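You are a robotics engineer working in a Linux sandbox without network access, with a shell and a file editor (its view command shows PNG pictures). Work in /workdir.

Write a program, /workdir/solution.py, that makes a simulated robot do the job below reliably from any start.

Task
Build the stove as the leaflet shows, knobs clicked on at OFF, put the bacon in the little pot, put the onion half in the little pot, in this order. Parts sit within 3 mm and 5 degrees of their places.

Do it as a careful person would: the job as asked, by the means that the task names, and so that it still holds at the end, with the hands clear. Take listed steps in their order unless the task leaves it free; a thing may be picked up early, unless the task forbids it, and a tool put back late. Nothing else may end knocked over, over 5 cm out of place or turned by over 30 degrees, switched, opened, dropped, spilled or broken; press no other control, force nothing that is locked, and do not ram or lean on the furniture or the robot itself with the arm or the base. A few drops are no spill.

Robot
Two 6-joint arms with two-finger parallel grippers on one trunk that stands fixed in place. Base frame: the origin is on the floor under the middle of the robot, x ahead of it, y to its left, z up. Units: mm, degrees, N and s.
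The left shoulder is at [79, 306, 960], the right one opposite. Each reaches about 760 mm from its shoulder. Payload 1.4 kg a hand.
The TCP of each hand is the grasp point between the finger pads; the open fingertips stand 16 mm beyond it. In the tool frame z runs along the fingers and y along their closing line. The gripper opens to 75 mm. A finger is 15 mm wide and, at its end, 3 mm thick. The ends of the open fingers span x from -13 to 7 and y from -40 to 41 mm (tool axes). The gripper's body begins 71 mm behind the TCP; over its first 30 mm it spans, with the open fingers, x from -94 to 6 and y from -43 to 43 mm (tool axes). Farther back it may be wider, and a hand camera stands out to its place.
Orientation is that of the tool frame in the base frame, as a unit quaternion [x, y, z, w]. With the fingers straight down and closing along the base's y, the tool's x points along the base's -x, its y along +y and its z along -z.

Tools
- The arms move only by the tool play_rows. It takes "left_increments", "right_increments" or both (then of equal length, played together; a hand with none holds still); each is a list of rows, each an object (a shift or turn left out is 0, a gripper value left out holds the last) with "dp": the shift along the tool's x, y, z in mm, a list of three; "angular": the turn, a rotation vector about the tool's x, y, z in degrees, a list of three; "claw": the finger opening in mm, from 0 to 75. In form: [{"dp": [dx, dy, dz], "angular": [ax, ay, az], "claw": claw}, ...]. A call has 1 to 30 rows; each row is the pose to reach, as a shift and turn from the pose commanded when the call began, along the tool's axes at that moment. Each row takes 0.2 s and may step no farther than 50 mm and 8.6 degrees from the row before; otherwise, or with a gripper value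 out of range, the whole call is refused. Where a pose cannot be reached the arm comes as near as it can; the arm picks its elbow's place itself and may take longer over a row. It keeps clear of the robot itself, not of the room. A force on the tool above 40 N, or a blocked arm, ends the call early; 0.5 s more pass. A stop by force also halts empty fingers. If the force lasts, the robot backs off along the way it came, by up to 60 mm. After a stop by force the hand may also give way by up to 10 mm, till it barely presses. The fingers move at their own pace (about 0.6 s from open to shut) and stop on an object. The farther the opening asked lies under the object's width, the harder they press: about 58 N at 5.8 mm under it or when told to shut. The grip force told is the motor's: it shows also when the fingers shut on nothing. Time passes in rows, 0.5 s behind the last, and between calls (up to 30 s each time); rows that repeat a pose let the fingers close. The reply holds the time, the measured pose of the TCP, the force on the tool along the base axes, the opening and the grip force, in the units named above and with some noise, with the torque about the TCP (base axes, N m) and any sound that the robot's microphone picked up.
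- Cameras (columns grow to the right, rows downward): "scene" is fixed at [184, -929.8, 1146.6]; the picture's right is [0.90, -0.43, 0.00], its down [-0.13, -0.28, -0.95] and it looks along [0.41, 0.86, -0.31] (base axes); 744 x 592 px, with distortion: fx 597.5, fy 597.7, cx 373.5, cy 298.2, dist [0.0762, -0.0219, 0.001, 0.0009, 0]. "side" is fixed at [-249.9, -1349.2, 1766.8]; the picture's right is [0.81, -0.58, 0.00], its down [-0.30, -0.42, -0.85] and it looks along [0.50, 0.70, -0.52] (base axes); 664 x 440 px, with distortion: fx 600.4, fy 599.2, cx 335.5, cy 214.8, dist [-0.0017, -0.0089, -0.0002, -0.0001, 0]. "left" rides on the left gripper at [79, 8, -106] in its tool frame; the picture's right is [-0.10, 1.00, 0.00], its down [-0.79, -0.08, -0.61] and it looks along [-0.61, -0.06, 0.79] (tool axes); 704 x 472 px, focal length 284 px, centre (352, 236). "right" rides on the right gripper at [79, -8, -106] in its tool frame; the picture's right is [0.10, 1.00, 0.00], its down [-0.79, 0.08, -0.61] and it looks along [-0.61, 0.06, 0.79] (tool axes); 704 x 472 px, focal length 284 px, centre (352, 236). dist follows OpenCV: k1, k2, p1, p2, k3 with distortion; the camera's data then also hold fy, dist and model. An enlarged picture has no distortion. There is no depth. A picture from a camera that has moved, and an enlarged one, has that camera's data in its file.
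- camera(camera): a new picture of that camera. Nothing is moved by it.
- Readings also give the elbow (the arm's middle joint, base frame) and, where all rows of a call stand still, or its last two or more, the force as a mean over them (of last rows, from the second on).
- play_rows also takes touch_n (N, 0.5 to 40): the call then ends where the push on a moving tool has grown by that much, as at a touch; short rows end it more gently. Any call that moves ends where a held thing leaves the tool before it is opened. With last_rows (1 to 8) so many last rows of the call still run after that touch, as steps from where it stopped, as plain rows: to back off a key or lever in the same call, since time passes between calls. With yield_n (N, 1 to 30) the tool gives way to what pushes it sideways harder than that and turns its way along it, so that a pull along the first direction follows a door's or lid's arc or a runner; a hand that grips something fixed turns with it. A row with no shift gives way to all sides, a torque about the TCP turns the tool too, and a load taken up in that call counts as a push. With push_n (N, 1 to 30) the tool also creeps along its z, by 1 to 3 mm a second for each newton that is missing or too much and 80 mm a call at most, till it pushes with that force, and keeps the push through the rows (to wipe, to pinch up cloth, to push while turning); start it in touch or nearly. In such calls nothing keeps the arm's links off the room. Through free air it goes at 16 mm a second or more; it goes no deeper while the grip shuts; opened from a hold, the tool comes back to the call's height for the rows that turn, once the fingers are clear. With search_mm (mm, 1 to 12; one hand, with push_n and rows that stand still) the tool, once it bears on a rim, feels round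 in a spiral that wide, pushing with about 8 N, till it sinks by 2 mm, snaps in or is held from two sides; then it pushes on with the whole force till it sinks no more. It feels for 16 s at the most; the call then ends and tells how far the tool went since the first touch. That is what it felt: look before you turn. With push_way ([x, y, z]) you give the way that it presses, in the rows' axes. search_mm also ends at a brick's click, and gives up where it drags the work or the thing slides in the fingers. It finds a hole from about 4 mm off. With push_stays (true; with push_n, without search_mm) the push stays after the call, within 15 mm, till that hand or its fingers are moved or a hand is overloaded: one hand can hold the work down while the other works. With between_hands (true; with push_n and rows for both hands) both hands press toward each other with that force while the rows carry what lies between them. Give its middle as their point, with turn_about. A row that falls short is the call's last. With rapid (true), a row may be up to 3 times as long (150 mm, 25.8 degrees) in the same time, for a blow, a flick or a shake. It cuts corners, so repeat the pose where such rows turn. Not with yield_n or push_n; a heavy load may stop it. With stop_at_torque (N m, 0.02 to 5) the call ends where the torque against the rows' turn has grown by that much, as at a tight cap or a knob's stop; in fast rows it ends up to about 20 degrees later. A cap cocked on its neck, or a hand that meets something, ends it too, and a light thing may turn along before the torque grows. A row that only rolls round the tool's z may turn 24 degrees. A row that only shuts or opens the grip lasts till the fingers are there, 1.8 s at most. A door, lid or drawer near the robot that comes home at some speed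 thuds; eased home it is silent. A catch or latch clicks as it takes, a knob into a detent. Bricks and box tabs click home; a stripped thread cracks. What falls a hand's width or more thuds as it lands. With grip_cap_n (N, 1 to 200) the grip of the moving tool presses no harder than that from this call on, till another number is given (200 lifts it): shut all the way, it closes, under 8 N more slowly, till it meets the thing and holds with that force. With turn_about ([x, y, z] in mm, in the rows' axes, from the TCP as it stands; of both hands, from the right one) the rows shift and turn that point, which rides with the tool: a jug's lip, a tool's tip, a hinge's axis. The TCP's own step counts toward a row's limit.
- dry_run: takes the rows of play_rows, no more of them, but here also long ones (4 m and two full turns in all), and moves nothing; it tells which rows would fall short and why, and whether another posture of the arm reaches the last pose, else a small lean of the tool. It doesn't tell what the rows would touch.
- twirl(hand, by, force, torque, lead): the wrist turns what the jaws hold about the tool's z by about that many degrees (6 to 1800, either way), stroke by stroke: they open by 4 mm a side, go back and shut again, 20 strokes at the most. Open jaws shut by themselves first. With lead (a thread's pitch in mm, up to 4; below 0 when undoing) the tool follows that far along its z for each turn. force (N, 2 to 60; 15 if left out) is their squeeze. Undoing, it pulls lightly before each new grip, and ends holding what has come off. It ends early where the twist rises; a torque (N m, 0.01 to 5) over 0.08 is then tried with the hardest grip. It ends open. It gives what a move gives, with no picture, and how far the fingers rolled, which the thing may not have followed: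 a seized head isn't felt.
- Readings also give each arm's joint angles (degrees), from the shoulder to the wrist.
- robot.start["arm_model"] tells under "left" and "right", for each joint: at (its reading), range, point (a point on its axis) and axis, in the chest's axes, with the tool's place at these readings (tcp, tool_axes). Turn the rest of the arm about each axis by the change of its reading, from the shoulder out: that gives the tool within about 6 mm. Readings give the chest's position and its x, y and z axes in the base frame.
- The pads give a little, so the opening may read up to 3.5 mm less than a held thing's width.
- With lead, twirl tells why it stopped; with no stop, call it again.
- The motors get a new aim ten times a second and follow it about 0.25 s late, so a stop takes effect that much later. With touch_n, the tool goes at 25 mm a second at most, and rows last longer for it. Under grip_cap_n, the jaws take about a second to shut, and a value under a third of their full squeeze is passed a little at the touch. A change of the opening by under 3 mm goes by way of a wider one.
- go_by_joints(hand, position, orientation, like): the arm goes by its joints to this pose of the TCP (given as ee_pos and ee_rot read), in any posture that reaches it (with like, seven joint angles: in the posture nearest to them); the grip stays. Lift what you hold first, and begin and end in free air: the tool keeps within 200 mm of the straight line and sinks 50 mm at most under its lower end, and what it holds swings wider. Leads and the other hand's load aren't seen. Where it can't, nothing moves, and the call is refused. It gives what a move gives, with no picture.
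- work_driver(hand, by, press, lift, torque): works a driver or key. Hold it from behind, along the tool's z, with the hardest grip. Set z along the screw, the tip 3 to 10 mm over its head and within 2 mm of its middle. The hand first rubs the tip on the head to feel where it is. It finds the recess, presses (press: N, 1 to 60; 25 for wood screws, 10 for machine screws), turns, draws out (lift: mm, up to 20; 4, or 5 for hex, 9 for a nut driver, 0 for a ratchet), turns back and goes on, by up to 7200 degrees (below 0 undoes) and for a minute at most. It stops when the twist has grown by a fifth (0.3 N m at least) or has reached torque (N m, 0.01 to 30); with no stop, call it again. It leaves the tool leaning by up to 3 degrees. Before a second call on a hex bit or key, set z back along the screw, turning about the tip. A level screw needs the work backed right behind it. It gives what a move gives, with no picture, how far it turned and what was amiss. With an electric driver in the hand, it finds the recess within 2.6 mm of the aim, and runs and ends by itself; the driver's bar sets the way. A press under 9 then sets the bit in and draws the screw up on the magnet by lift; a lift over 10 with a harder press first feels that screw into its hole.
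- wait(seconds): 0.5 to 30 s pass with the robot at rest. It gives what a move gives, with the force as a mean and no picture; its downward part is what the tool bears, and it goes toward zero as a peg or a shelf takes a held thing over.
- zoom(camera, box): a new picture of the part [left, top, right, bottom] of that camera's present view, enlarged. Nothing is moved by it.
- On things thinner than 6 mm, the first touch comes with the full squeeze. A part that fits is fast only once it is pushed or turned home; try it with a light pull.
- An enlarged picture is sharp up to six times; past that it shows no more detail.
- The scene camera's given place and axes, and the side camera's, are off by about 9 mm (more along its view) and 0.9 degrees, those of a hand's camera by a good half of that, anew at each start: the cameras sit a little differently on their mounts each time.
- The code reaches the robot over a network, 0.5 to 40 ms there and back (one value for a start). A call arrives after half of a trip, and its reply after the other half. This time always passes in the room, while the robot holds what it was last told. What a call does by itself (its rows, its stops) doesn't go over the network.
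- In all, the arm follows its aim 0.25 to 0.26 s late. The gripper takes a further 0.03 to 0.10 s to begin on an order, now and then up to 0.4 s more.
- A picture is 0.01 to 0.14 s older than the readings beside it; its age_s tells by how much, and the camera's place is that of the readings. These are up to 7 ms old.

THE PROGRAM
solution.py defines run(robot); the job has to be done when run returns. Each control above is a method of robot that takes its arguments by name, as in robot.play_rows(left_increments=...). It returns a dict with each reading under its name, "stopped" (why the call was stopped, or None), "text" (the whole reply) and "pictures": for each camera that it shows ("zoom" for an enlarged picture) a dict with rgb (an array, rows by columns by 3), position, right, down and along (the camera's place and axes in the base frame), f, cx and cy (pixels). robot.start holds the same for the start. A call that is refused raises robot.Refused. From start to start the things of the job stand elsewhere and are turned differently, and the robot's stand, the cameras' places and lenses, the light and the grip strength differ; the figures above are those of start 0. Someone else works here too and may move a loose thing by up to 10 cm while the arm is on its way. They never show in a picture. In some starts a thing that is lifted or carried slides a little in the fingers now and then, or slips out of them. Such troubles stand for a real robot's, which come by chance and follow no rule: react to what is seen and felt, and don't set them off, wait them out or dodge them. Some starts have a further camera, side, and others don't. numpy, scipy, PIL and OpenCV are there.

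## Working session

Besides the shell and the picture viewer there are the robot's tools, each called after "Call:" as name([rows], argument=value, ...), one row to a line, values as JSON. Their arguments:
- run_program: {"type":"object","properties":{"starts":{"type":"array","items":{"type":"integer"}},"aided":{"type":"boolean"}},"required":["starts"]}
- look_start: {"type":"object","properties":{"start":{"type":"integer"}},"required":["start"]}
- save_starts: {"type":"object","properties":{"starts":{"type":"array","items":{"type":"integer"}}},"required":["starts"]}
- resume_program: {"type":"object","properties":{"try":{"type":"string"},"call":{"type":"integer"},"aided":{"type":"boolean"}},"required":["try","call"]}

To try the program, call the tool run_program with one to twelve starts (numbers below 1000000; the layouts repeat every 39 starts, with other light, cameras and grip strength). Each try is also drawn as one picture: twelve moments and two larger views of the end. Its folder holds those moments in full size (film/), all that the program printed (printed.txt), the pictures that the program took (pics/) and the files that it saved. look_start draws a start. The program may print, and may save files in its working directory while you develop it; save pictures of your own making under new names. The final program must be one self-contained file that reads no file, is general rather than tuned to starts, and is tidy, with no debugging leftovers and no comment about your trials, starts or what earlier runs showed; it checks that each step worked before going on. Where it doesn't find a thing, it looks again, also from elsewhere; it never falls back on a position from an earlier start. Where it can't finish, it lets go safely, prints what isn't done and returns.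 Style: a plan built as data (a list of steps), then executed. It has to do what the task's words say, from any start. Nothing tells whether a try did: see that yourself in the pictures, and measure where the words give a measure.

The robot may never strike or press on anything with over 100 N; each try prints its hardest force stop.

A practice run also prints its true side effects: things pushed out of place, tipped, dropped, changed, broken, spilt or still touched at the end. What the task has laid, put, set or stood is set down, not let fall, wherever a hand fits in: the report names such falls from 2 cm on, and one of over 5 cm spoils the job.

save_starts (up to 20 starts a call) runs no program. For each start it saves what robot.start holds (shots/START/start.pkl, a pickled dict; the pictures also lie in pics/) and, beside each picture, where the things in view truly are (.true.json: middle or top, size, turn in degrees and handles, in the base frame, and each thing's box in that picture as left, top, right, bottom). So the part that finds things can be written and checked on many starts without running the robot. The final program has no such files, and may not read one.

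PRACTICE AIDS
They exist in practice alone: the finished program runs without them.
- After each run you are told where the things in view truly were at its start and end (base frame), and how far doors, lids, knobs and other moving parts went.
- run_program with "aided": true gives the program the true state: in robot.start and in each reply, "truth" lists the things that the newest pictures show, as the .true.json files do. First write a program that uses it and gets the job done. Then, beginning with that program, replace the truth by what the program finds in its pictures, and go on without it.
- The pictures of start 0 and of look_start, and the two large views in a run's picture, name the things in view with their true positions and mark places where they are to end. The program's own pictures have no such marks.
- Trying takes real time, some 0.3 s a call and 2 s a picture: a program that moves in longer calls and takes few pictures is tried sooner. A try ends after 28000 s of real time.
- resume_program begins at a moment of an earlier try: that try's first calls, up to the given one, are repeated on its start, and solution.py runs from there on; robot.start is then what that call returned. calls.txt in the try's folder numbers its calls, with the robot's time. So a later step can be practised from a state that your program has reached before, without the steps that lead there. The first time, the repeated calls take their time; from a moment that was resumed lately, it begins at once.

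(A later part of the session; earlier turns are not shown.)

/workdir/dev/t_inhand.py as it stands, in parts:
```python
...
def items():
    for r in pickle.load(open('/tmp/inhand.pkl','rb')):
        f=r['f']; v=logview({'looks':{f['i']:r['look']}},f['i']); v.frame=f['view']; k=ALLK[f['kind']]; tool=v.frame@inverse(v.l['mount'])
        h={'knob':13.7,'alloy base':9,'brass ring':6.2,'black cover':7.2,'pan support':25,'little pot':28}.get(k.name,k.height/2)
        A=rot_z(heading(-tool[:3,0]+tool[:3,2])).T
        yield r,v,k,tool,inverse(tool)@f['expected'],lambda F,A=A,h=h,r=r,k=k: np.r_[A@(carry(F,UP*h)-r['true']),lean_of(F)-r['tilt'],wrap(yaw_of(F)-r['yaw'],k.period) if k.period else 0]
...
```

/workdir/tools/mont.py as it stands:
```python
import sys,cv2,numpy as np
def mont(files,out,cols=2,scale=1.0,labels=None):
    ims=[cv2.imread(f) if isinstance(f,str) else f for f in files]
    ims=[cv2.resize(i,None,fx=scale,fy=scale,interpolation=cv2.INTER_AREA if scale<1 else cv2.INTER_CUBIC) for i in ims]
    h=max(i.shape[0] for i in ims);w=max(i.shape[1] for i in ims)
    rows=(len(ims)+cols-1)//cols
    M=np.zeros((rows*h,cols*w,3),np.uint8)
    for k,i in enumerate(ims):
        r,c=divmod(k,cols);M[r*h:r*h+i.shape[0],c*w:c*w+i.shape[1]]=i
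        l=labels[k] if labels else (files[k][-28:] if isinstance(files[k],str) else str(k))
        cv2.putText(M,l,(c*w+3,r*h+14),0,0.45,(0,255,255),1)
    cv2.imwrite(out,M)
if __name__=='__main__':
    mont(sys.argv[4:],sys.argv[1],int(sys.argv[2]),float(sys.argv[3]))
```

```bash
cd /workdir && cat src/55_scene.py src/60_seeing.py
```

```text
# ---------------------------------------------------------------- what stands where

ROBOT_BLOCKS = [Block(shift(39), 866, (125, 434), 10)] + [
    Block(pose(None, shoulder(side)), 100, radius=70) for side in SIDES.values()]
WORKTOP = 740.0
FAR = (3000.0, 3000.0)


class Thing:
    """A part: loose, with its pose in the base frame, or built in, with its pose on the stove.

    For each time that it did not sit right, misses holds the pose of the hand that let it go and how far it was off.
    """

    def __init__(self, kind, frame):
        self.kind, self.frame, self.let_go_by, self.misses = kind, frame, HOME, []


def beside(block, points):
    """How far points lie outside a block's outline, and how high above its top."""
    local = carry(inverse(block.frame), points)
    outside = np.abs(local[..., :2]) - block.half
    distance = np.linalg.norm(np.maximum(outside, 0), axis=-1) + np.minimum(outside.max(-1), 0) - block.radius
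    return np.abs(distance) - block.wall if block.wall else distance, local[..., 2] - block.top


def placed(blocks, frame):
    return [block._replace(frame=frame @ block.frame) for block in blocks]


def gaps(blocks, tools, points, enough=30.0):
    """The gap between each block and points (with their padding) that ride with each of the tool poses."""
    world = points[:, :3] @ tools[:, :3, :3].transpose(0, 2, 1) + tools[:, None, :3, 3]
    result = np.full((len(blocks), len(tools)), enough)
    x, y, z = world.transpose(2, 0, 1).astype(np.float32)
    margin = (points[:, 3] + enough).astype(np.float32)
    for row, block in zip(result, blocks):
        (a, b, c), (cx, cy, cz) = block.frame[:3, 2].tolist(), block.frame[:3, 3].tolist()
        size = math.hypot(*block.half) + block.radius + block.wall + margin + 40 * math.hypot(a, b)
        near = ((np.abs(x - cx) < size) & (np.abs(y - cy) < size)
                & (a * x + b * y + c * z < a * cx + b * cy + c * cz + block.top + margin))
        which, point = np.nonzero(near)
        np.minimum.at(row, which, np.maximum(*beside(block, world[which, point])) - points[point, 3])
    return result


class Scene:
    """All that the robot knows of the table."""

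    def __init__(self, calibration):
        self.calibration, self.boards, self.loose, self.built = calibration, [], [], []

    @property
    def stove(self):
        return self.calibration.stove

    @property
    def table(self):
        return self.stove[2, 3] - STOVE_HEIGHT

    @property
    def pot(self):
        return next(thing for thing in self.built if thing.kind is POT)

    def things(self, *without):
        """Kind and pose in the base frame of each part."""
        return ([(thing.kind, thing.frame) for thing in self.loose if thing not in without]
                + [(thing.kind, self.stove @ thing.frame) for thing in self.built if thing not in without])

    def build_in(self, thing, seat):
        self.loose.remove(thing)
        self.built.append(thing)
        thing.frame = seat

    def lacking(self, name=None):
        """How many parts, or how many of that name, are not known."""
        known = [kind.name for kind, _ in self.things()]
        return sum(number - known.count(kinds[0].name) for kinds, number in PARTS if name in (None, kinds[0].name))

    def taken(self, kind, frame):
        """Whether a known part is in the way of one that would lie there."""
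        return any(length((place - frame)[:2, 3]) < 0.82 * (other.radius + kind.radius)
                   for other, place in self.things()
                   if other.name == kind.name or place[2, 3] + other.height > frame[2, 3] + 4)

    def bodies(self, *without):
        return [(kind.shape, frame) for kind, frame in self.things(*without)]

    def extent(self):
        """Two corners of the part of the table that the stove and the boards take up."""
        corners = np.vstack([carry(self.stove, rectangle(*STOVE_HALF, 0))]
                            + [carry(board, rectangle(*BOARD_HALF, 0)) for board in self.boards])
        return corners.min(0)[:2], corners.max(0)[:2]

    def blocks(self, without=None):
        """All obstacles. The hand stays in front of the leaflet and the clutter, and near the boards."""
        low, high = self.extent()
        blocks = ROBOT_BLOCKS + placed(STOVE_BLOCKS, self.stove) + [
            Block(HOME, self.table, FAR),
            Block(pose(rot_y(-63), (high[0] + 25, 0, self.table)), 0, FAR),
            Block(pose(rot_x(90), (0, high[1] + 170, 0)), 0, FAR),
            Block(pose(rot_x(-90), (0, low[1] - 300, 0)), 0, FAR)]
        for board in self.boards:
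            blocks += placed(BOARD_BLOCKS, board)
        for kind, frame in self.things(without):
            blocks += placed(kind.blocks, frame)
        return blocks

    def ledges(self):
        """The level faces over the table on which a part may lie: the boards, the stove and what is built on it."""
        built = [Block(self.stove @ thing.frame, POT_FLOOR if thing.kind is POT else thing.kind.height,
                       radius=thing.kind.radius) for thing in self.built if thing.kind.name not in FOOD]
        return [BOARD_BLOCKS[0]._replace(frame=at) for at in self.boards] + placed(STOVE_BLOCKS, self.stove) + built

    def grounded(self, places):
        """Points on the surface at these places (x, y)."""
        points = np.concatenate([places, np.full_like(places[..., :1], self.table)], -1)
        for ledge in self.ledges():
            points[..., 2] = np.where(beside(ledge, points)[0] < 0, ledge.frame[2, 3] + ledge.top, points[..., 2])
        return points

    def rests(self, kind, place, yaw):
        """The poses in which a part may lie about there: flat, or leaning on a board's edge."""
        round_about = self.grounded(place[:2] + np.vstack([circle(11, 0), 0 * UP])[:, :2])
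        frames = [pose(rot_z(yaw), (*place[:2], level)) for level in np.unique(round_about[:, 2])]
        for ledge in self.ledges()[:len(self.boards)]:
            distance, *steps = beside(ledge, np.r_[place[:2], 0] + np.eye(4, 3, -1)[:3])[0]
            outward = unit(np.r_[np.array(steps) - distance, 0])
            profile = kind.shape.edges[:, :3] @ np.c_[outward @ rot_z(yaw), UP]
            extent = -profile[profile[:, 1] < BOARD_HEIGHT - 1, 0].min()
            for lean in range(3, 40) if -8 < distance < extent + 3 else ():
                away, height = (profile @ rot_z(lean)[:2, :2]).T
                if (height[away < -np.clip(distance, 2, extent - 3)] - height.min() > BOARD_HEIGHT - 0.3).all():
                    rotation = turn(np.cross(UP, outward) * lean) @ rot_z(yaw)
                    frames.append(pose(rotation, (*place[:2], self.table - height.min())))
                    break
        return frames

    def free_spots(self, thing):
        """Flat places between and on the boards where a part can be set down for a while."""
        low, high = self.extent()
        radius = thing.kind.radius
        spots = self.grounded(floor_grid(low + [radius - 35, radius], high - radius, 30).reshape(-1, 2))
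        rim = self.grounded(spots[:, None, :2] + circle(radius + 6, 0)[:, :2])
        free = (np.ptp(rim[..., 2], axis=1) < 1) & (spots[:, 2] < self.table + 2 * BOARD_HEIGHT)
        for block in self.blocks(thing):
            distance, height = beside(block, spots)
            free &= (distance > radius + (14 if thing.kind is not POT else 26)) | (height > -1) | (
                (height > -BOARD_HEIGHT - 1) & (distance > radius + 6))
        return spots[free]


# ---------------------------------------------------------------- finding things in pictures

GOOD_FIT, POOR_FIT, NO_FIT = 0.45, 0.36, 0.29
SLID = 1.25


def best_fit(fits):
    return max(fits, key=lambda fit: fit.score, default=Fit(HOME, 0.0, 0, None))


def fit_stove_about(view, frame, turns, reach=60, bodies=((STOVE, HOME),), others=()):
    """The best fit of the stove within reach (mm) of a pose, turned by about one of the angles."""
    starts = slide(view, bodies, [frame @ pose(rot_z(yaw)) for yaw in turns], reach, others, grain=3, keep=3)
    fits = [refine([view], bodies, start, spread(15, 4), others, reach=8) for _, start in starts]
    return best_fit(fit for fit in fits if fit.count > 100)


def find_stove(view):
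    """The best fit of the stove anywhere within reach."""
    places = floor_grid((250, -500), (800, 700), 16)
    origins = np.dstack([places, np.full(places.shape[:2], WORKTOP + STOVE_HEIGHT)])
    turns = [yaw + half for yaw in range(-12, 13, 6) for half in (0, 180)]
    yaws = range(0, 180, 12)
    likely = likely_places(colour_match([view], STOVE_COLOURS, origins, yaws), origins, yaws, 3)
    return best_fit(fit_stove_about(view, frame, turns) for _, frame in likely)


def fit_stove(scene, view):
    """The stove, with the parts that are fast on it, near where it is expected in the view."""
    arm, doubt = view.arm, np.sqrt(np.diag(scene.calibration.doubt(view)))
    fast = [thing for thing in scene.built if thing.kind.name not in (POT.name, *FOOD)]
    bodies = [(STOVE, HOME)] + [(thing.kind.shape, thing.frame) for thing in fast]
    others = scene.bodies(arm.held, *fast) + ([(arm.held.kind.shape, arm.tool @ arm.grip)] if arm.held else [])
    if doubt[:3].max() > 80:
        return fit_stove_about(view, scene.stove, range(-32, 33, 4), 130, bodies, others)
    if doubt[:3].max() > 8:
        return fit_stove_about(view, scene.stove, range(-8, 9, 4), 60, bodies, others)
    prior = spread(3 * doubt[:3] + 1, 3 * doubt[3:] + 0.4)
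    starts = slide(view, bodies, [scene.stove], 4 * doubt[:3].max() + 6, others, grain=2, keep=2)
    fits = [refine([view], bodies, scene.stove, prior, others, 6 if doubt[:3].max() > 3 else 3, start)
            for _, start in starts]
    return best_fit(fit for fit in fits if fit.count > 40)


def fit_near(view, kind, expected, prior, others, tries, reach):
    """The fit of a part that should be at expected; where that is poor, the tries are slid over the view."""
    bodies = [(kind.shape, HOME)]
    fit = refine([view], bodies, expected, prior, others, reach=2.5)
    if fit.score > GOOD_FIT + 0.15:
        return fit
    return best_fit([fit] + [refine([view], bodies, start, 4 * prior, others, reach=2)
                             for _, start in slide(view, bodies, tries, reach, others, keep=4)])


def fit_in_hand(view, kind, tool, grip):
    """The fit of a held part: about as it was gripped, unless it has clearly turned or slid between the pads."""
    def refined(start, mm, degrees):
        rates = np.kron(np.eye(2), tool[:3, :3]) @ lever(np.eye(3), grip[:3, 3])
        prior = rates @ spread((mm, 0.7, mm), (2.5, degrees, 2.5)) @ rates.T
        return refine([view], bodies, tool @ grip, prior, reach=2.5, start=start)

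    def worth(fit):
        return (fit.score - 0.25) * fit.count * (abs((inverse(tool) @ fit.frame @ inverse(grip))[1, 3]) < 3.5)

    bodies = [(kind.shape, HOME)]
    kept = refined(None, 0.6, 2)
    turns = itertools.product((0, -4, 4), sorted(range(-24, 25, 4), key=abs), (0, -4, 4))
    tries = [tool @ pose(turn(angles)) @ grip for angles in turns] if kept.score < GOOD_FIT + 0.2 else [tool @ grip]
    starts = [None] + [start for reach in (3, 14) for _, start in slide(view, bodies, tries, reach, keep=5)]
    slid = max((refined(start, 5, 10) for start in starts), key=worth)
    debug_note("   kept/slid", kept.score, kept.count, slid.score, slid.count, worth(slid) / max(worth(kept), 1))  #DBG
    return slid if worth(slid) > SLID * worth(kept) and slid.score > GOOD_FIT + 0.05 else kept


def fit_handles(views, fit, others, known=None):
    """The pot's fit turned to where its handles show clearly; else turned as known before, or with a poor score."""
    bodies, fixed = [(POT.shape, HOME)], spread(0.3, (0.2, 0.2, 4))
    fits = [refine(views, bodies, fit.frame @ pose(rot_z(yaw)), fixed, others, reach=2) for yaw in range(0, 180, 6)]
    worths, yaws = np.array([((turned.score - 0.3) * turned.count, yaw_of(turned.frame)) for turned in fits]).T
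    best = np.argmax(worths)
    if worths[best] > worths[np.abs(wrap(yaws - yaws[best], 180)) > 10].max() + 8:
        return refine(views, bodies, fits[best].frame, spread(1.5, (0.5, 0.5, 2)), others, reach=1.5)
    if known is not None and length((fit.frame - known)[:2, 3]) < 8:
        return fit._replace(frame=fit.frame @ pose(rot_z(yaw_of(known) - yaw_of(fit.frame))))
    return fit._replace(score=min(fit.score, POOR_FIT))


def find_board(scene, views, side):
    """The best fit of a board on that side of the stove."""
    middle, yaws = scene.stove[:2, 3] + [0, side * 390], range(-8, 9, 2)
    places = floor_grid(middle - 200, middle + 200, 4)
    origins = np.dstack([places, np.full(places.shape[:2], scene.table)])
    prior, others = spread((15, 15, 0.5), (0.1, 0.1, 3)), [(STOVE, scene.stove)]
    return best_fit(refine(views, [(BOARD, HOME)], frame, prior, others, reach=8)
                    for _, frame in likely_places(outline_match(views, BOARD_OUTLINE, origins, yaws), origins, yaws, 8))


def fit_part(scene, views, kind, frames, reach, others, keep=4):
    """The best fit of a part that rests as one of the frames does, within reach (mm) of there."""
    view, bodies, fits = views[0], [(kind.shape, HOME)], []
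    eye = view.frame[:3, 3]
    for _, start in slide(view, bodies, frames, reach, others, grain=1.5, keep=keep):
        height = min(frames, key=lambda frame: np.abs(frame - start)[:3, :3].sum())[2, 3]
        place = eye + (start[:3, 3] - eye) * (height - eye[2]) / (start[2, 3] - eye[2])
        for rest in scene.rests(kind, place, yaw_of(start)):
            if abs(lean_of(rest) - lean_of(start)) < 16:
                place = eye + (start[:3, 3] - eye) * (rest[2, 3] - eye[2]) / (start[2, 3] - eye[2])
                lean, slack = (6.0, 3.0) if lean_of(rest) > 1 else (0.6, 1.0)
                prior = spread((6, 6, slack), (lean, lean, 12 if kind.period else lean))
                fit = refine(views, bodies, pose(rest[:3, :3], place), prior, others, reach=2.5)
                fits.append(fit._replace(score=fit.score - 0.002 * lean))
    return best_fit(fits)


def fit_any_turn(scene, views, kind, place, reach, others):
    """The best fit of a part near a place, however it is turned."""
    yaws = range(0, kind.period, 15 if kind.radius < 40 else 8) or [0]
    frames = [rest for yaw in yaws for rest in scene.rests(kind, place, yaw)]
    fit = fit_part(scene, views, kind, frames, reach, others, keep=4 if kind.period else 2)
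    if kind.period and kind is not POT and fit.score > 0.2:
        frames = [fit.frame @ pose(rot_z(yaw)) for yaw in yaws]
        fit = best_fit([fit, fit_part(scene, views, kind, frames, 2, others)])
    return fit


def fit_askew(view, kind, fit, others):
    """The fit as it is if it is good; else the best one near it, however the part leans."""
    if fit.score > GOOD_FIT + 0.12 or not fit.count:
        return fit
    lean, bodies = math.degrees(math.atan(0.85 * BOARD_HEIGHT / kind.radius)), [(kind.shape, HOME)]
    leans = [turn(rot_z(way)[0] * lean * share) for way in range(0, 360, 30) for share in (0.5, 1.1)]
    yaws = yaw_of(fit.frame) + np.array([0, -7, 7] if kind.period else [0])
    frames = [fit.frame] + [pose(leant @ rot_z(yaw), fit.frame[:3, 3]) for leant in leans for yaw in yaws]
    free = best_fit(refine([view], bodies, start, spread(4, 5), others)
                    for _, start in slide(view, bodies, frames, 10, others, keep=6))
    return best_fit([fit, free._replace(score=free.score - 0.04)])


def clearest_views(views, kind, place, others):
    """The few views that show most of a part at that place, the best first."""
    def worth(view):
        return len(view.contour([(kind.shape, pose(None, place))], others)) / length(view.frame[:3, 3] - place)

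    ranked = sorted(((worth(view), view) for view in views), key=lambda pair: -pair[0])
    return [view for value, view in ranked[:3] if value > 0.4 * ranked[0][0]]


def identify(scene, views, kinds, place, closely=False, itself=None):
    """The best (score, part) near a place for a part that lies in one of these ways."""
    others = [(STOVE, scene.stove)] + [body for body in scene.bodies(itself) if length(body[1][:3, 3] - place) < 220]
    clear, found = clearest_views(views, kinds[0], place, others), [(0.0, Thing(kinds[0], shift(*place)))]
    for kind in kinds if clear else ():
        fit = fit_any_turn(scene, clear, kind, place, 25 if closely else 14, others)
        fit = fit_askew(clear[0], kind, fit, others) if closely else fit
        fit = fit_handles(clear, fit, others) if kind is POT and fit.score > 0.3 else fit
        found.append((fit.score, Thing(kind, fit.frame)))
    return max(found, key=lambda pair: pair[0])


def find_parts(scene, views, kinds):
    """What may be parts of these kinds, where no known thing is, as (colour match, score, part)."""
    low, high = scene.extent()
    origins = scene.grounded(floor_grid((max(low[0] - 110, 180), low[1] - 230), high + [0, 170], 5))
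    found = []
    for match, frame in likely_places(colour_match(views, kinds[0].colours, origins, [0]), origins, [0], 16):
        if len(found) < scene.lacking(kinds[0].name) + 3 and match > 0.1 and not scene.taken(kinds[0], frame):
            found.append((match, *identify(scene, views, kinds, frame[:3, 3])))
            debug_note("candidate", found[-1][2].kind.name, frame[:3, 3], match, found[-1][1], found[-1][2].frame[:3, 3], lean_of(found[-1][2].frame), yaw_of(found[-1][2].frame))  #DBG
    return found
```

```bash
cd /workdir && cat dev/debug.py; cat tools/build.py; cat dev/load.py; cat dev/inject.py; grep -ho "row [0-9]* ([a-z]* hand): the held thing left" runs/*/printed.txt | awk '{print $2}' | sort -n | uniq -c | tr '\n' ';'
```

```text
import pickle,time
np.set_printoptions(precision=2,suppress=True,linewidth=200)
DBG=dict(follow=[],looks=[],notes=[])
def debug_follow(arm,motors,ways,path,push):
    DBG['follow'].append(dict(h=arm.hand,want=motors,ways=ways,got=arm.motors.copy(),order=arm.order.copy(),path=np.array(path),held=arm.held.kind.name if arm.held else None,grip=arm.grip,push=push,trim=arm.trim.copy(),clock=arm.reply['clock'],force=arm.reply[arm.hand+'_wrist_force']))
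def debug_look(arm,view,picture,reply):
    view.truth=reply.get('truth')
    view.index=len(DBG['looks'])
    DBG['looks'].append(dict(h=arm.hand,pic={k:(v if k!='rgb' else cv2.imencode('.png',v)[1]) for k,v in picture.items()},angles=view.angles,frame=view.frame.copy(),width=arm.width,mount=arm.mount,tool=arm.tool,truth=view.truth))
def debug_save(robot,**more):
    pickle.dump(dict({k:v for k,v in DBG.items() if k!='file'},start=robot.start,**more),open('log.pkl','wb'))
def debug_note(*what):
    def fmt(x):
        if isinstance(x,(float,np.floating)): return '%.2f'%x
        if isinstance(x,(list,tuple)): return '('+' '.join(fmt(y) for y in x)+')'
        return str(x)
    line=' '.join(fmt(x) for x in what); DBG['notes'].append(line)
    if DBG.get('echo'): print(line)
    if DBG.get('file'): DBG['file'].write(line+'\n'); DBG['file'].flush()
def debug_play(arm,reply):
    extra=[l for l in reply['text'].splitlines() if not l.startswith(('clock','left_','right_','chest ','left joints','right joints','stops so far','truth'))]
    if reply['stopped'] or extra: debug_note('   REPLY',reply['stopped'],extra,[k for k in reply if not k.startswith(('clock','left','right','chest ','text','stopped','pictures','truth'))])
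def debug_start(robot):
    DBG['file']=open('dbg.txt','w'); DBG['t0']=time.time(); DBG['fits']=[]; return Spy(robot)
def debug_fit(what,view,kind,fit,expected,others,axes=None):
    d=difference(fit.frame,expected)
    if axes is not None: d=np.kron(np.eye(2),axes[:3,:3]).T@d
    debug_note('  ',what,'#%d'%view.index,kind.name,fit.score,int(fit.count),d,'lean',lean_of(fit.frame),'z',fit.frame[2,3])
    if what=='check' and getattr(view,'truth',None): debug_truth(view.truth,kind,fit,expected,axes)
    if 'fits' in DBG: DBG['fits'].append(dict(what=what,i=view.index,kind=KINDS_BY_NAME(kind),frame=fit.frame,expected=expected,view=view.frame.copy(),score=fit.score,others=[(SHAPE_INDEX(s),f) for s,f in others]))
ALLK=[KNOB,BASE,RING,COVER,SUPPORT,POT,ONION,BACON,BACON_ON_SIDE,BACON_ON_END]
def KINDS_BY_NAME(kind): return [k is kind for k in ALLK].index(True)
def SHAPE_INDEX(shape): return ([k.shape is shape for k in ALLK]+[shape is STOVE,True]).index(True)
class Spy:
    def __init__(s,robot): s.r=robot; s.start=robot.start; s.Refused=robot.Refused; DBG['calls']=[]
    def __getattr__(s,name):
        def call(**kw):
            rep=getattr(s.r,name)(**kw); DBG['calls'].append((name,kw,{k:v for k,v in rep.items() if k!='pictures'})); return rep
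        return call
TRUE_NAMES={'alloy base':'alloy ring base','black cover':'black flame cover','brass ring':'brass flame ring','knob':'stove knob'}
def debug_truth(T,kind,fit,expected,stove):
    try:
        if isinstance(T,dict): T=T.get('things',T)
        st=[t for t in T if t['name']=='table stove'][0]; S=pose(rot_z(st['yaw']),(*st['centre'][:2],792))
        if stove is None: return
        want=inverse(stove)@expected
        c=[(carry(inverse(S),t['centre'])-want[:3,3],t) for t in T if t['name']==TRUE_NAMES.get(kind.name,kind.name) and 'centre' in t]
        d,t=min(c,key=lambda p:length(p[0][:2]))
        debug_note('      TRUE',kind.name,d[:2],'z',t['centre'][2],'yaw',float(wrap(t['yaw']-st['yaw']-yaw_of(want),kind.period or 1)),'tilt',t['tilt'])
    except Exception as e: debug_note('      no truth',repr(e))
_run=run
def run(robot):
    try: _run(robot)
    finally: debug_save(robot)
import glob,sys
final='final' in sys.argv
extra=[a for a in sys.argv[1:] if a.endswith('.py')]
text=''.join(open(f).read() for f in sorted(glob.glob('/workdir/src/*.py')))
if final: text=''.join(l for l in text.splitlines(True) if not l.rstrip().endswith('#DBG')).rstrip()+'\n'
else: text+='\n\n'+open('/workdir/dev/debug.py').read()+''.join('\n\n'+open(f).read() for f in extra)
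open('/workdir/solution.py','w').write(text); compile(text,'solution.py','exec'); print(len(text.splitlines()),'lines')
import glob,sys,pickle,time
from collections import Counter
sys.path[:0]=['/workdir/tools','/workdir/dev']
for _f in sorted(glob.glob('/workdir/src/*.py')):
    exec(compile(open(_f).read(),_f,'exec'))
np.set_printoptions(precision=2,suppress=True,linewidth=200)
from mont import mont
def draw(view,bodies,others=(),img=None,col=(0,255,0),k=1,r=1):
    im=cv2.resize(view.rgb[...,::-1],None,fx=k,fy=k,interpolation=cv2.INTER_CUBIC) if img is None else img
    rows=view.contour(bodies,others)
    for p in view.project(rows[:,:3]): cv2.circle(im,tuple(np.round(((p+.5)*k-.5)*16).astype(int)),int(16*r),col,-1,cv2.LINE_AA,4)
    return im
def crop(view,im,frame,rad,k=1,out=460):
    c=carry(inverse(view.frame),frame[:3,3]); p=view.pixels(c)*k; s=rad*view.f/c[2]*k
    M=np.array([[out/2/s,0,out/2-p[0]*out/2/s],[0,out/2/s,out/2-p[1]*out/2/s]])
    return cv2.warpAffine(im,M,(out,out),flags=cv2.INTER_AREA if s>out/2 else cv2.INTER_CUBIC)
exec(open('/workdir/dev/debug.py').read())
def getlog(run):
    L=pickle.load(open(glob.glob(f'/workdir/runs/{run}/log.pkl')[0],'rb'))
    return L
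def logview(L,i):
    l=L['looks'][i]; p=dict(l['pic'],rgb=cv2.imdecode(l['pic']['rgb'],1)); v=View(p,l['frame']); v.blind=gripper_mask(v,l['frame']@inverse(l['mount']),l['width']); v.angles=l['angles']; v.index=i; v.l=l; return v
class FakeRobot:
    def __init__(s,start): s.start=start
NAMES={'alloy ring base':BASE,'bacon':BACON,'black flame cover':COVER,'brass flame ring':RING,'little pot':POT,'onion half':ONION,'pan support':SUPPORT,'stove knob':KNOB}
def truth(s):
    from lay import things
    return things(s%39)
def survey_views(s,calibrated=True):
    L=getlog(f'009_start{s}'); cal=Calibration(); arms={h:Arm(FakeRobot(L['start']),h,cal) for h in SIDES}
    if calibrated:
        cal.state=L['state'].copy(); cal.covariance=L['cov'].copy(); cal.errors(1)[3]=0; cal.errors(-1)[3]=0
    V=[]
    for i,l in enumerate(L['looks']):
        v=logview(L,i); v.arm=arms[l['h']]; v.arm.place(v); V.append(v)
    return cal,arms,V
def replay_survey(run,n=14):
    """calibrate on the first n looks of a log; gives scene, views"""
    L=getlog(run); cal=Calibration(); arms={h:Arm(FakeRobot(L['start']),h,cal) for h in SIDES}; V=[]
    for i,l in enumerate(L['looks'][:n]):
        v=logview(L,i); v.arm=arms[l['h']]; v.arm.place(v); V.append(v)
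    sc=Scene(cal); found=[(find_stove(v),v) for v in V[:4]]
    fit,v=max(found,key=lambda p:(p[0].score-.3)*p[0].count); cal.put_stove(fit.frame); cal.absorb(v,fit)
    for i in (4,5,6,0,1,2,3,11,12,13,7,8,9,10):
        v=V[i]; cal.moved(v.arm.side,math.inf); v.arm.place(v); f=fit_stove(sc,v)
        if f.score>.5: cal.absorb(v,f)
    for s in (1,-1): cal.moved(s,math.inf)
    for v in V: v.arm.place(v)
    return sc,V
_set_down=Builder.set_down; _done=set(); _PROBES=PROBES
def set_down(self,leg):
    global PROBES
    k=leg.arm.held.kind; PROBES=_PROBES
    if leg.final and k.name in (RING.name,COVER.name) and leg.landing[0,3]>0 and k.name not in _done:
        _done.add(k.name); a=math.radians(np.random.default_rng(int(abs(self.scene.stove[0,3])*1000)+len(_done)).uniform(-60,60))
        PROBES=((6*math.cos(a),6*math.sin(a),0),); debug_note('INJECT',k.name,PROBES)
    return _set_down(self,leg)
Builder.set_down=set_down
      1 8;     14 9;      8 10;      9 11;      4 12;      2 13;      2 14;      1 17;      1 27;
```

```bash
cd /workdir && cat src/70_planning.py
```

```text
# ---------------------------------------------------------------- choosing holds and routes

HOVER, FINGER_GAP = 50.0, 4.0
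RELAY_COST, UNSAFE_COST = 9.0, 70.0

# Heights above the pot's floor at which food may be let go where the hand does not fit in, with their costs.
DROPS, LONGEST_FALL = ((4, 0), (9, 1), (14, 3), (18, 7), (25, 26), (32, 32), (39, 40)), 40

# A place for a part: its pose on the stove, the turns that are as good, how high above it the part meets its
# guide, and its cost.
Goal = namedtuple("Goal", "seat turns entry cost")

# One carry. hold is the tool's pose on the part, landing the part's pose on the stove when it is set down.
Leg = namedtuple("Leg", "cost arm hold width landing entry final")


def crowding(blocks, tools, width):
    """The cost of each tool pose from how near the hand comes to obstacles."""
    free = gaps(blocks, tools, hand_points(width), enough=10.0)
    return (1.5 * np.maximum(3 - free, 0) ** 2 + (10 - free) / 10).sum(0)


def opening(blocks, tool, width):
    """How far to open the fingers round a part, so that they have room on both their sides."""
    least = crowding(blocks, tool[None], width + 2 * FINGER_GAP)
    for gap in (10.0, 8.0, 6.0, 5.0):
        if crowding(blocks, tool[None], width + 3 * gap) < least + 1:
            return min(width + 2 * gap, OPEN)
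    return width + 2 * FINGER_GAP


def way_in(tools):
    """The steepest direction along the pads, from which the fingers come down round a part."""
    return unit(UP - tools[..., :3, 1] * tools[..., 2:3, 1])


def posture_costs(arm, tools):
    """The cost of each tool pose from how awkward it is for the arm; endless if out of reach."""
    joints, raised = arm.joints_for(tools), arm.joints_for(shift(z=0.6 * HOVER) @ tools)
    elbow, sway, roll = (joints[..., k] - arm.offsets[k] for k in (2, 4, 5))
    costs = (np.maximum(62 - elbow, elbow - 130).clip(0) / 14) ** 2 + ((sway - 90) / 30) ** 2 + (roll / 70) ** 2
    for failed in arm.shunned:
        near = np.linalg.norm(tools[:, :3, 3] - failed[:3, 3], axis=1) < 30
        costs += 8 * near * np.exp(6 * ((tools[:, :3, :3] * failed[:3, :3]).sum((1, 2)) - 3))
    lacking = np.maximum(4 - arm.spare(joints), 1 - arm.spare(raised)).clip(0)
    return np.where((arm.spare(joints) > 0) & (lacking < 9), costs + 5 * lacking, np.inf)


def hold_costs(arms, kind, frame, turns, blocks):
    """The cost of each hold on a part that stands at frame and is turned, by turn, arm, azimuth and variant."""
    tools, allowed = frame @ kind.holds.poses, np.isfinite(kind.holds.costs)
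    wanted = np.any([np.roll(allowed, angle // AZIMUTHS.step, 0) for angle in turns], 0)
    costs = np.full((len(arms), *wanted.shape), np.inf)
    costs[:, wanted] = [posture_costs(arm, tools[wanted]) for arm in arms]
    for width in np.unique(kind.holds.widths) if blocks else ():
        chosen = (costs.min(0) < 25) & (kind.holds.widths == width)
        near, opened = tools[chosen], width + 2 * FINGER_GAP
        near[:, :3, 3] += 30 * way_in(near)
        costs[:, chosen] += np.maximum(crowding(blocks, tools[chosen], opened), crowding(ROBOT_BLOCKS, near, opened))
        costs[:, ~chosen & (kind.holds.widths == width)] = np.inf
    return np.array([np.roll(costs, -angle // AZIMUTHS.step, 1) for angle in turns])


def leant(kind, place, lean):
    """The pose of a part that touches down at a place with its top leant towards the robot."""
    rotation = rot_y(-lean)
    height = kind.radius * rotation[2, 0] + kind.height / 2 * rotation[2, 2]
    return pose(rotation, place + height * UP) @ shift(z=-kind.height / 2)


def plan_leg(scene, arms, thing, goals, inertia):
    """The next carry on a part's cheapest way to one of its goals.

    Where no hand can take it there in one hold, it is first set down where it can be taken anew.
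    inertia is the cost of a hold that lies far from where its arm is now.
    """
    kind, blocks = thing.kind, scene.blocks(thing)
    take = hold_costs(arms, kind, thing.frame, [0], blocks)[0] + kind.holds.costs
    take += [inertia * np.minimum(np.abs(arm.joints_for(thing.frame @ kind.holds.poses) - arm.joints).sum(-1) / 90, 1)
             for arm in arms]

    def cheapest(costs, goal, final):
        which, arm, azimuth, variant = np.unravel_index(np.argmin(costs), costs.shape)
        return Leg(costs.min(), arms[arm], kind.holds.poses[azimuth, variant], kind.holds.widths[variant],
                   goal.seat @ pose(rot_z(goal.turns[which])), goal.entry, final)

    legs, finish = [], np.full_like(take, np.inf)
    for goal in sorted(goals, key=lambda goal: goal.cost):
        if goal.cost < finish.min() + 4:
            put = 2 * hold_costs(arms, kind, scene.stove @ goal.seat, goal.turns, blocks) + goal.cost
            legs.append(cheapest(take + put, goal, True))
            finish = np.minimum(finish, put.min(0) + kind.holds.costs)

    def relay(spot, lean, obstacles):
        seat, turns = leant(kind, spot, lean), range(0, 360 if lean else kind.period or 360, 10)
        there = hold_costs(arms, kind, shift(*spot), turns, obstacles)
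        onward = (there + finish).min((1, 2, 3), keepdims=True) + RELAY_COST + lean
        there = hold_costs(arms, kind, seat, turns, obstacles) if lean else there
        return cheapest(take + there + onward, Goal(inverse(scene.stove) @ seat, turns, 0.0, 0.0), False)

    for lean in (0, 20):
        if min(leg.cost for leg in legs) > take.min() + finish.min() + RELAY_COST + lean:
            bounds = sorted(((relay(spot, lean, []).cost, *spot) for spot in scene.free_spots(thing)))
            for bound, *spot in bounds[:25]:
                if bound + 2 < min(leg.cost for leg in legs):
                    legs.append(relay(np.array(spot), lean, blocks))
    return min(legs, key=lambda leg: leg.cost)


def eased_landing(scene, leg):
    """The landing of a part that may have slid or turned in the fingers, put right as far as the hand has room.

    Food keeps its turn and may end a little aside or be let go a little higher. Other parts may only lean.
    """
    arm, kind, landing = leg.arm, leg.arm.held.kind, scene.stove @ leg.landing
    middle = shift(z=kind.height / 2)
    slid, turned = difference(landing @ leg.hold @ arm.grip @ middle, landing @ middle).reshape(2, 3)
    if leg.final and kind.name in FOOD:
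        offs = np.array([np.r_[height * UP + share * slid, turned] for height in range(5) for share in (0, 0.5, 1)])
    else:
        rise = kind.radius * math.sin(math.radians(length(turned[:2])))
        offs = np.outer(np.linspace(0, 1, 4), [0, 0, rise, *turned[:2], 0])
    landings = np.array([nudged(landing @ middle, off) @ inverse(middle) for off in offs])
    costs = crowding(scene.blocks(arm.held), shift(z=-1) @ landings @ inverse(arm.grip), arm.width + 2 * FINGER_GAP)
    return landings[np.argmin(costs + offs ** 2 @ [0.3, 0.3, 0.5, 0.15, 0.15, 0])]


def goals_in_pot(scene, kind):
    """Places in the pot for a piece of food, with room left for another; low, level and far ones cost least."""
    floor = carry(scene.stove @ scene.pot.frame, POT_FLOOR * UP)
    inside = [(other, frame[:3, 3]) for other, frame in scene.things(*scene.loose) if other.name in FOOD]
    places = np.vstack([circle(POT_FLOOR_RADIUS - kind.radius - 4, 0), circle(19, 0)[:12 * bool(inside)]])
    goals = []
    for place, (drop, fall_cost), lean in itertools.product(places, DROPS, (0, 18, 36)):
        touch = max((other.radius + kind.radius + 1 - length((there - floor - place)[:2]) for other, there in inside),
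                    default=0)
        cost = max(touch, 0) ** 2 / 2 if inside else 1 - place[0] / length(place)
        seat = inverse(scene.stove) @ leant(kind, floor + place + drop * UP, lean)
        fall = carry(seat, UP * kind.height / 2)[2] - kind.height / 2 - scene.pot.frame[2, 3] - POT_FLOOR
        if fall < LONGEST_FALL:
            goals.append(Goal(seat, ALL_ROUND, POT.height - POT_FLOOR - drop, cost + fall_cost + lean / 2.5))
    return goals


def goals_of(scene, step, kind):
    if step.seat is None:
        return goals_in_pot(scene, kind)
    return [Goal(step.seat, range(0, 360, kind.period or 10), step.entry, 0.0)]


def leg_for(scene, arms, thing, step, inertia):
    """The next carry of a part in a step. If it leans so that no hand can take it squarely, it counts as level."""
    leg = plan_leg(scene, arms, thing, goals_of(scene, step, thing.kind), inertia)
    if leg.cost > UNSAFE_COST and 1 < lean_of(thing.frame) < 16:
        thing.frame = levelled(thing.frame)
        return leg_for(scene, arms, thing, step, inertia)
    return leg
```

```bash
cd /workdir && python tools/build.py
```

```text
2254 lines
```

Call:
run_program(starts=[275,314], aided=true)

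```text
start 275: the program ran to its end; ended at 673 s after 314 calls; force stops 0; side effects: none; picture: runs/043_start275/film.png
truly, at the start (base frame, mm): table stove middle [418.0, 173.0, 775.0], turned 93.0 degrees; alloy ring base middle [285.0, 405.0, 758.0], turned -90.0 degrees; brass flame ring middle [513.0, 398.0, 755.0], turned -46.0 degrees; black flame cover middle [235.0, -198.0, 755.0], turned -121.0 degrees; pan support middle [282.0, 549.0, 774.0], turned -175.0 degrees; alloy ring base middle [377.0, 405.0, 758.0], turned -90.0 degrees; brass flame ring middle [237.0, 158.0, 746.0], turned -59.0 degrees; black flame cover middle [462.0, -48.0, 756.0], turned -90.0 degrees; pan support middle [470.0, 548.0, 774.0], turned -45.0 degrees; little pot middle [468.0, -188.0, 777.0], turned -90.0 degrees; stove knob middle [232.0, -117.0, 760.0], turned 58.0 degrees; stove knob middle [343.0, -128.0, 762.0], turned -90.0 degrees; bacon middle [258.0, -317.0, 753.0], turned -105.0 degrees; little pot top [468.0, -188.0, 753.0], turned 90.0 degrees; onion half middle [350.0, -266.0, 763.0], turned -143.0 degrees; stove grate board middle [400.0, 490.0, 759.0], turned -90.0 degrees
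truly, at the end (base frame, mm): table stove middle [418.0, 173.0, 775.0], turned 93.0 degrees; alloy ring base middle [385.0, 254.0, 806.0], turned -155.0 degrees; brass flame ring middle [395.0, 90.0, 815.0], turned -82.0 degrees; black flame cover middle [384.0, 253.0, 823.0], turned -98.0 degrees; pan support middle [395.0, 91.0, 817.0], turned 93.0 degrees; alloy ring base middle [394.0, 90.0, 806.0], turned -145.0 degrees; brass flame ring middle [385.0, 253.0, 815.0], turned 4.0 degrees; black flame cover middle [395.0, 90.0, 823.0], turned -65.0 degrees; pan support middle [386.0, 253.0, 817.0], turned -87.0 degrees; little pot middle [388.0, 252.0, 870.0], turned -86.0 degrees; stove knob middle [491.0, 222.0, 809.0], turned 92.0 degrees; stove knob middle [496.0, 132.0, 809.0], turned 93.0 degrees; bacon middle [416.0, 244.0, 859.0], turned -12.0 degrees; little pot top [388.0, 252.0, 846.0], turned 94.0 degrees; onion half middle [368.0, 258.0, 860.0], turned -74.0 degrees; stove grate board middle [400.0, 490.0, 759.0], turned -90.0 degrees
the fingers did not close on the brass ring
the brass ring is not where it was
the fingers did not get round the little pot
the fingers did not get round the little pot

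start 314: the program ran to its end; ended at 789 s after 394 calls; force stops 0; side effects: none; picture: runs/043_start314/film.png
truly, at the start (base frame, mm): table stove middle [418.0, 173.0, 775.0], turned 93.0 degrees; alloy ring base middle [285.0, 405.0, 758.0], turned -90.0 degrees; brass flame ring middle [513.0, 398.0, 755.0], turned -46.0 degrees; black flame cover middle [235.0, -198.0, 755.0], turned -121.0 degrees; pan support middle [282.0, 549.0, 774.0], turned -175.0 degrees; alloy ring base middle [377.0, 405.0, 758.0], turned -90.0 degrees; brass flame ring middle [237.0, 158.0, 746.0], turned -59.0 degrees; black flame cover middle [462.0, -48.0, 756.0], turned -90.0 degrees; pan support middle [470.0, 548.0, 774.0], turned -45.0 degrees; little pot middle [468.0, -188.0, 777.0], turned -90.0 degrees; stove knob middle [232.0, -117.0, 760.0], turned 58.0 degrees; stove knob middle [343.0, -128.0, 762.0], turned -90.0 degrees; bacon middle [258.0, -317.0, 753.0], turned -105.0 degrees; little pot top [468.0, -188.0, 753.0], turned 90.0 degrees; onion half middle [350.0, -266.0, 763.0], turned -143.0 degrees; stove grate board middle [400.0, 490.0, 759.0], turned -90.0 degrees
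truly, at the end (base frame, mm): table stove middle [418.0, 173.0, 775.0], turned 93.0 degrees; alloy ring base middle [385.0, 253.0, 806.0], turned -155.0 degrees; brass flame ring middle [394.0, 90.0, 815.0], turned -81.0 degrees; black flame cover middle [384.0, 253.0, 823.0], turned -89.0 degrees; pan support middle [395.0, 90.0, 817.0], turned 93.0 degrees; alloy ring base middle [394.0, 90.0, 806.0], turned -145.0 degrees; brass flame ring middle [385.0, 253.0, 815.0], turned -65.0 degrees; black flame cover middle [394.0, 90.0, 823.0], turned -75.0 degrees; pan support middle [385.0, 254.0, 817.0], turned -87.0 degrees; little pot middle [385.0, 253.0, 870.0], turned -87.0 degrees; stove knob middle [492.0, 222.0, 809.0], turned 92.0 degrees; stove knob middle [496.0, 132.0, 809.0], turned 93.0 degrees; bacon middle [414.0, 245.0, 859.0], turned -13.0 degrees; little pot top [385.0, 253.0, 846.0], turned 93.0 degrees; onion half middle [368.0, 259.0, 860.0], turned -52.0 degrees; stove grate board middle [400.0, 490.0, 759.0], turned -90.0 degrees
the black cover does not sit right
the little pot does not sit right
the left arm did not get there: out of reach
the left arm did not get there: out of reach
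```

```bash
cd /workdir && for s in 275 314; do echo "== $s"; awk '/STEP put the little pot/{f=1} /STEP put the bacon/{f=0} f' runs/043_start$s/dbg.txt | grep -v "line up" | cut -c1-190; done
```

```text
== 275
STEP put the little pot on the right support 372.28
 leg little pot left 6.69 tilt 37.00 final True [46.46 59.89 57.8  25.06 94.88  6.31] [-10.92  -2.09 128.39  26.33  64.07 -39.28]
   inspect #53 little pot 0.61 281 [2.58 2.04 0.59 0.26 0.67 1.28] lean 0.44 z 757.54
 leg little pot left 4.30 tilt 37.00 final True [46.02 60.23 56.94 26.1  94.86  7.39] [-10.92  -2.09 128.39  26.33  64.07 -39.28]
   take miss [-1.87  0.46 -2.61  0.03  0.47  0.07]
   take miss [ 1.7  -1.45  4.77 -0.38 -0.45  0.27]
   take miss [-2.47  2.74 -6.35  0.99  0.97  0.31]
TROUBLE the fingers did not get round the little pot
STEP put the little pot on the right support 382.79
 leg little pot left 6.45 tilt 37.00 final True [56.45 63.74 49.93 29.21 92.13  3.71] [  5.77 -19.42 141.99  29.21  64.76 -37.57]
   inspect #54 little pot 0.66 247 [ 1.    0.15 -0.89  0.38  0.01 -0.  ] lean 0.38 z 756.65
 leg little pot left 6.18 tilt 37.00 final True [56.36 63.95 49.72 29.2  92.08  3.63] [  5.77 -19.42 141.99  29.21  64.76 -37.57]
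   take miss [ 1.36  1.61 -1.62  0.12  0.    0.29]
   take miss [ 2.55 -3.47  8.54 -1.05 -0.22 -0.13]
TROUBLE the fingers did not get round the little pot
STEP put the little pot on the right support 390.42
 leg little pot right 7.60 tilt 47.00 final True [  2.76  30.28 118.87  -7.75  61.74 -29.82] [58.41 53.45 55.11 25.61 99.14  9.65]
   inspect #55 little pot 0.68 246 [ -1.45   4.31  -0.58   0.44   0.55 179.16] lean 0.45 z 756.07
 leg little pot right 5.38 tilt 47.00 final True [  3.51  29.91 119.85  -9.01  62.74 -28.43] [58.41 53.45 55.11 25.61 99.14  9.65]
   take miss [-0.21  0.75  1.44  0.03  0.13 -0.13]
   gripped 4.60 3.50 59.60 [ 0.28  0.57  1.21 -0.06  0.04 -0.27]
   kept/slid 0.57 219.69 0.58 220.26 1.04
   in hand #56 little pot 0.57 219 [ 0.8  -2.9   4.13  2.6   0.01 -1.6 ] lean 3.46 z 860.42
   stove 0.55 502.29 [ 1.19 -3.06 -2.03 -0.36  0.93 -0.24]
   lowered [-0.09 -0.55 -0.38  0.13  0.37 -0.07] (-2.30 -2.40 -1.60)
   stove 0.53 1015.04 [-0.38  1.06 -0.85  0.02  0.18  0.4 ]
   check #57 little pot 0.57 307 [-2.46 -0.51  1.57 -0.19  0.72  0.05] lean 0.74 z 851.01
      TRUE little pot [-1.54 -2.18] z 870.00 yaw 1.00 tilt 0
   stove 0.50 1046.52 [ 0.77  0.53  0.13  0.11 -0.02  0.16]
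   check #58 little pot 0.58 275 [  -1.67   -0.36    1.41   -0.59   -0.16 -179.52] lean 0.39 z 850.77
      TRUE little pot [-1.54 -2.18] z 870.00 yaw 1.00 tilt 0
== 314
STEP put the little pot on the right support 428.91
 leg little pot left 6.79 tilt 37.00 final True [46.03 60.62 56.21 26.35 93.51  6.05] [-11.18  -2.3  128.47  26.58  64.07 -39.38]
   inspect #60 little pot 0.57 283 [ 5.03  2.7  -0.71  0.37  0.25  1.69] lean 0.45 z 756.06
 leg little pot left 4.50 tilt 37.00 final True [45.79 60.77 56.01 26.52 94.58  7.06] [-11.18  -2.3  128.47  26.58  64.07 -39.38]
   take miss [-0.35  0.31 -2.49 -0.02  0.13  0.16]
   take miss [-1.33  1.47 -3.24  0.14  0.25  0.18]
   take miss [ 1.03 -0.96  0.85 -0.54 -0.43  0.17]
   gripped 4.70 3.50 60.40 [ 0.72 -1.12  1.4  -0.62 -0.38  0.11]
   kept/slid 0.56 218.49 0.59 219.17 1.08
   in hand #61 little pot 0.56 218 [-1.29  2.39  2.67 -3.78  0.16 -0.97] lean 2.71 z 865.73
   stove 0.50 441.54 [-3.15 -1.53 -0.69  0.44  0.61 -0.22]
   lowered [ 0.13  0.41  0.94  0.17  0.1  -0.15] (-2.90 -1.00 -5.90)
   stove 0.55 1099.72 [ 0.53 -0.52 -0.23  0.28  0.17 -0.02]
   check #62 little pot 0.66 301 [  2.15   0.13  -0.35  -0.33   1.62 179.47] lean 1.06 z 848.20
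      TRUE little pot [ 1.56 -0.34] z 870.00 yaw -1.00 tilt 0
   stove 0.57 1255.37 [ 0.03 -0.42  0.55  0.    0.19  0.02]
   check #63 little pot 0.68 300 [ 2.35  0.39  0.28 -0.93 -0.27 -0.18] lean 0.97 z 848.98
      TRUE little pot [ 1.56 -0.34] z 870.00 yaw -1.00 tilt 0
   stove 0.57 726.18 [ 1.3  -0.68  0.02  0.1   0.09 -0.  ]
   check #64 little pot 0.58 288 [  2.73   0.03   0.63  -0.72   1.75 179.67] lean 1.21 z 849.46
      TRUE little pot [ 1.56 -0.34] z 870.00 yaw -1.00 tilt 0
TROUBLE the little pot does not sit right
STEP put the little pot on the right support 472.20
 leg little pot left 2.78 tilt 0.00 final True [  1.13  20.57  97.28  61.57  90.15 -33.59] [  1.06  21.75  96.13  62.6   89.56 -33.35]
   inspect #65 little pot 0.69 281 [ 0.74 -0.26 -0.05 -0.72  0.82 -0.08] lean 0.29 z 849.41
 leg little pot left 1.63 tilt 0.00 final True [  0.82  21.98  95.68  62.83  89.57 -33.98] [  1.06  21.75  96.13  62.6   89.56 -33.35]
   take miss [-0.45  1.09 -0.27 -0.33 -0.04  0.09]
   gripped 5.20 3.50 60.00 [-1.74  0.82 -1.17 -0.66  0.4   0.6 ]
   kept/slid 0.61 232.58 0.62 233.44 1.03
   in hand #66 little pot 0.61 232 [-0.62  2.78  2.29 -2.43 -0.57 -1.21] lean 2.15 z 866.16
   stove 0.53 343.15 [-0.38 -0.51 -0.58  0.11  0.35 -0.05]
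   lowered [-0.94 -0.65  1.13 -0.27 -0.05  0.12] (-5.10 0.30 -4.90)
   stove 0.57 1046.86 [ 0.46 -0.32  0.91  0.31  0.05 -0.03]
   check #67 little pot 0.66 303 [ 0.07  0.84 -0.12 -0.96 -0.07  0.5 ] lean 0.96 z 848.82
      TRUE little pot [-0.38  0.77] z 870.00 yaw 0.00 tilt 0
```

```bash
cd /workdir && cat > solution.py <<'EOF'
def run(robot):
    s = robot.start
    print({k: v for k, v in s.items() if k.startswith(("left", "clock", "stopped", "heard"))})
    r = robot.camera(camera="left")
    print([(t["name"], t.get("centre"), t.get("tilt")) for t in r.get("truth", []) if "pot" in t["name"]])
    robot.camera(camera="scene")
EOF
```

```text
(no output)
```

Call:
resume_program(try="042_start275", call=283, aided=true)

```text
start 275: the program ran to its end; ended at 529 s after 2 calls; force stops 0; side effects: little pot is still touched; picture: runs/044_start275/film.png
truly, at the start (base frame, mm): table stove middle [418.0, 173.0, 775.0], turned 93.0 degrees; alloy ring base middle [285.0, 405.0, 758.0], turned -90.0 degrees; brass flame ring middle [513.0, 398.0, 755.0], turned -46.0 degrees; black flame cover middle [235.0, -198.0, 755.0], turned -121.0 degrees; pan support middle [282.0, 549.0, 774.0], turned -175.0 degrees; alloy ring base middle [377.0, 405.0, 758.0], turned -90.0 degrees; brass flame ring middle [237.0, 158.0, 746.0], turned -59.0 degrees; black flame cover middle [462.0, -48.0, 756.0], turned -90.0 degrees; pan support middle [470.0, 548.0, 774.0], turned -45.0 degrees; little pot middle [468.0, -188.0, 777.0], turned -90.0 degrees; stove knob middle [232.0, -117.0, 760.0], turned 58.0 degrees; stove knob middle [343.0, -128.0, 762.0], turned -90.0 degrees; bacon middle [258.0, -317.0, 753.0], turned -105.0 degrees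; little pot top [468.0, -188.0, 753.0], turned 90.0 degrees; onion half middle [350.0, -266.0, 763.0], turned -143.0 degrees; stove grate board middle [400.0, 490.0, 759.0], turned -90.0 degrees
truly, at the end (base frame, mm): table stove middle [418.0, 173.0, 775.0], turned 93.0 degrees; alloy ring base middle [386.0, 253.0, 806.0], turned -155.0 degrees; black flame cover middle [384.0, 253.0, 823.0], turned -97.0 degrees; pan support middle [395.0, 90.0, 817.0], turned 93.0 degrees; alloy ring base middle [394.0, 90.0, 806.0], turned -145.0 degrees; brass flame ring middle [385.0, 253.0, 815.0], turned -54.0 degrees; black flame cover middle [394.0, 90.0, 823.0], turned -75.0 degrees; pan support middle [385.0, 254.0, 817.0], turned -87.0 degrees; little pot middle [469.0, -187.0, 777.0], turned -90.0 degrees; stove knob middle [491.0, 222.0, 809.0], turned 92.0 degrees; stove knob middle [496.0, 132.0, 809.0], turned 93.0 degrees; bacon middle [258.0, -317.0, 753.0], turned -105.0 degrees; little pot top [469.0, -187.0, 753.0], turned 90.0 degrees; onion half middle [350.0, -266.0, 763.0], turned -143.0 degrees; little pot board middle [400.0, -140.0, 759.0], turned -90.0 degrees; orange t-shirt middle [726.0, -283.0, 772.0]
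{'stopped': None, 'clock': 529.3, 'left_ee_pos': [489.4, -169.4, 840.0], 'left_ee_rot': [0.315, 0.866, -0.137, 0.364], 'left_wrist_force': [-0.2, 0.3, 3.3], 'left_mean force': [-1.02, 1.02, 2.42], 'left_wrist_torque': [0.0, 0.16, 0.01], 'left_width': 4.7, 'left_finger_force': 59.5, 'left_joint angles': [48.6, 60.0, 0.0, 55.7, 18.7, 95.7, 6.2], 'left_elbow': [219.8, 112.6, 1091.6], "left joints allow a turn about the tool's z of": [120.0, -110.0]}
[('little pot', [469.0, -187.0, 777.0], 0), ('little pot', None, None), ('little pot board', [400.0, -140.0, 759.0], 0)]
```

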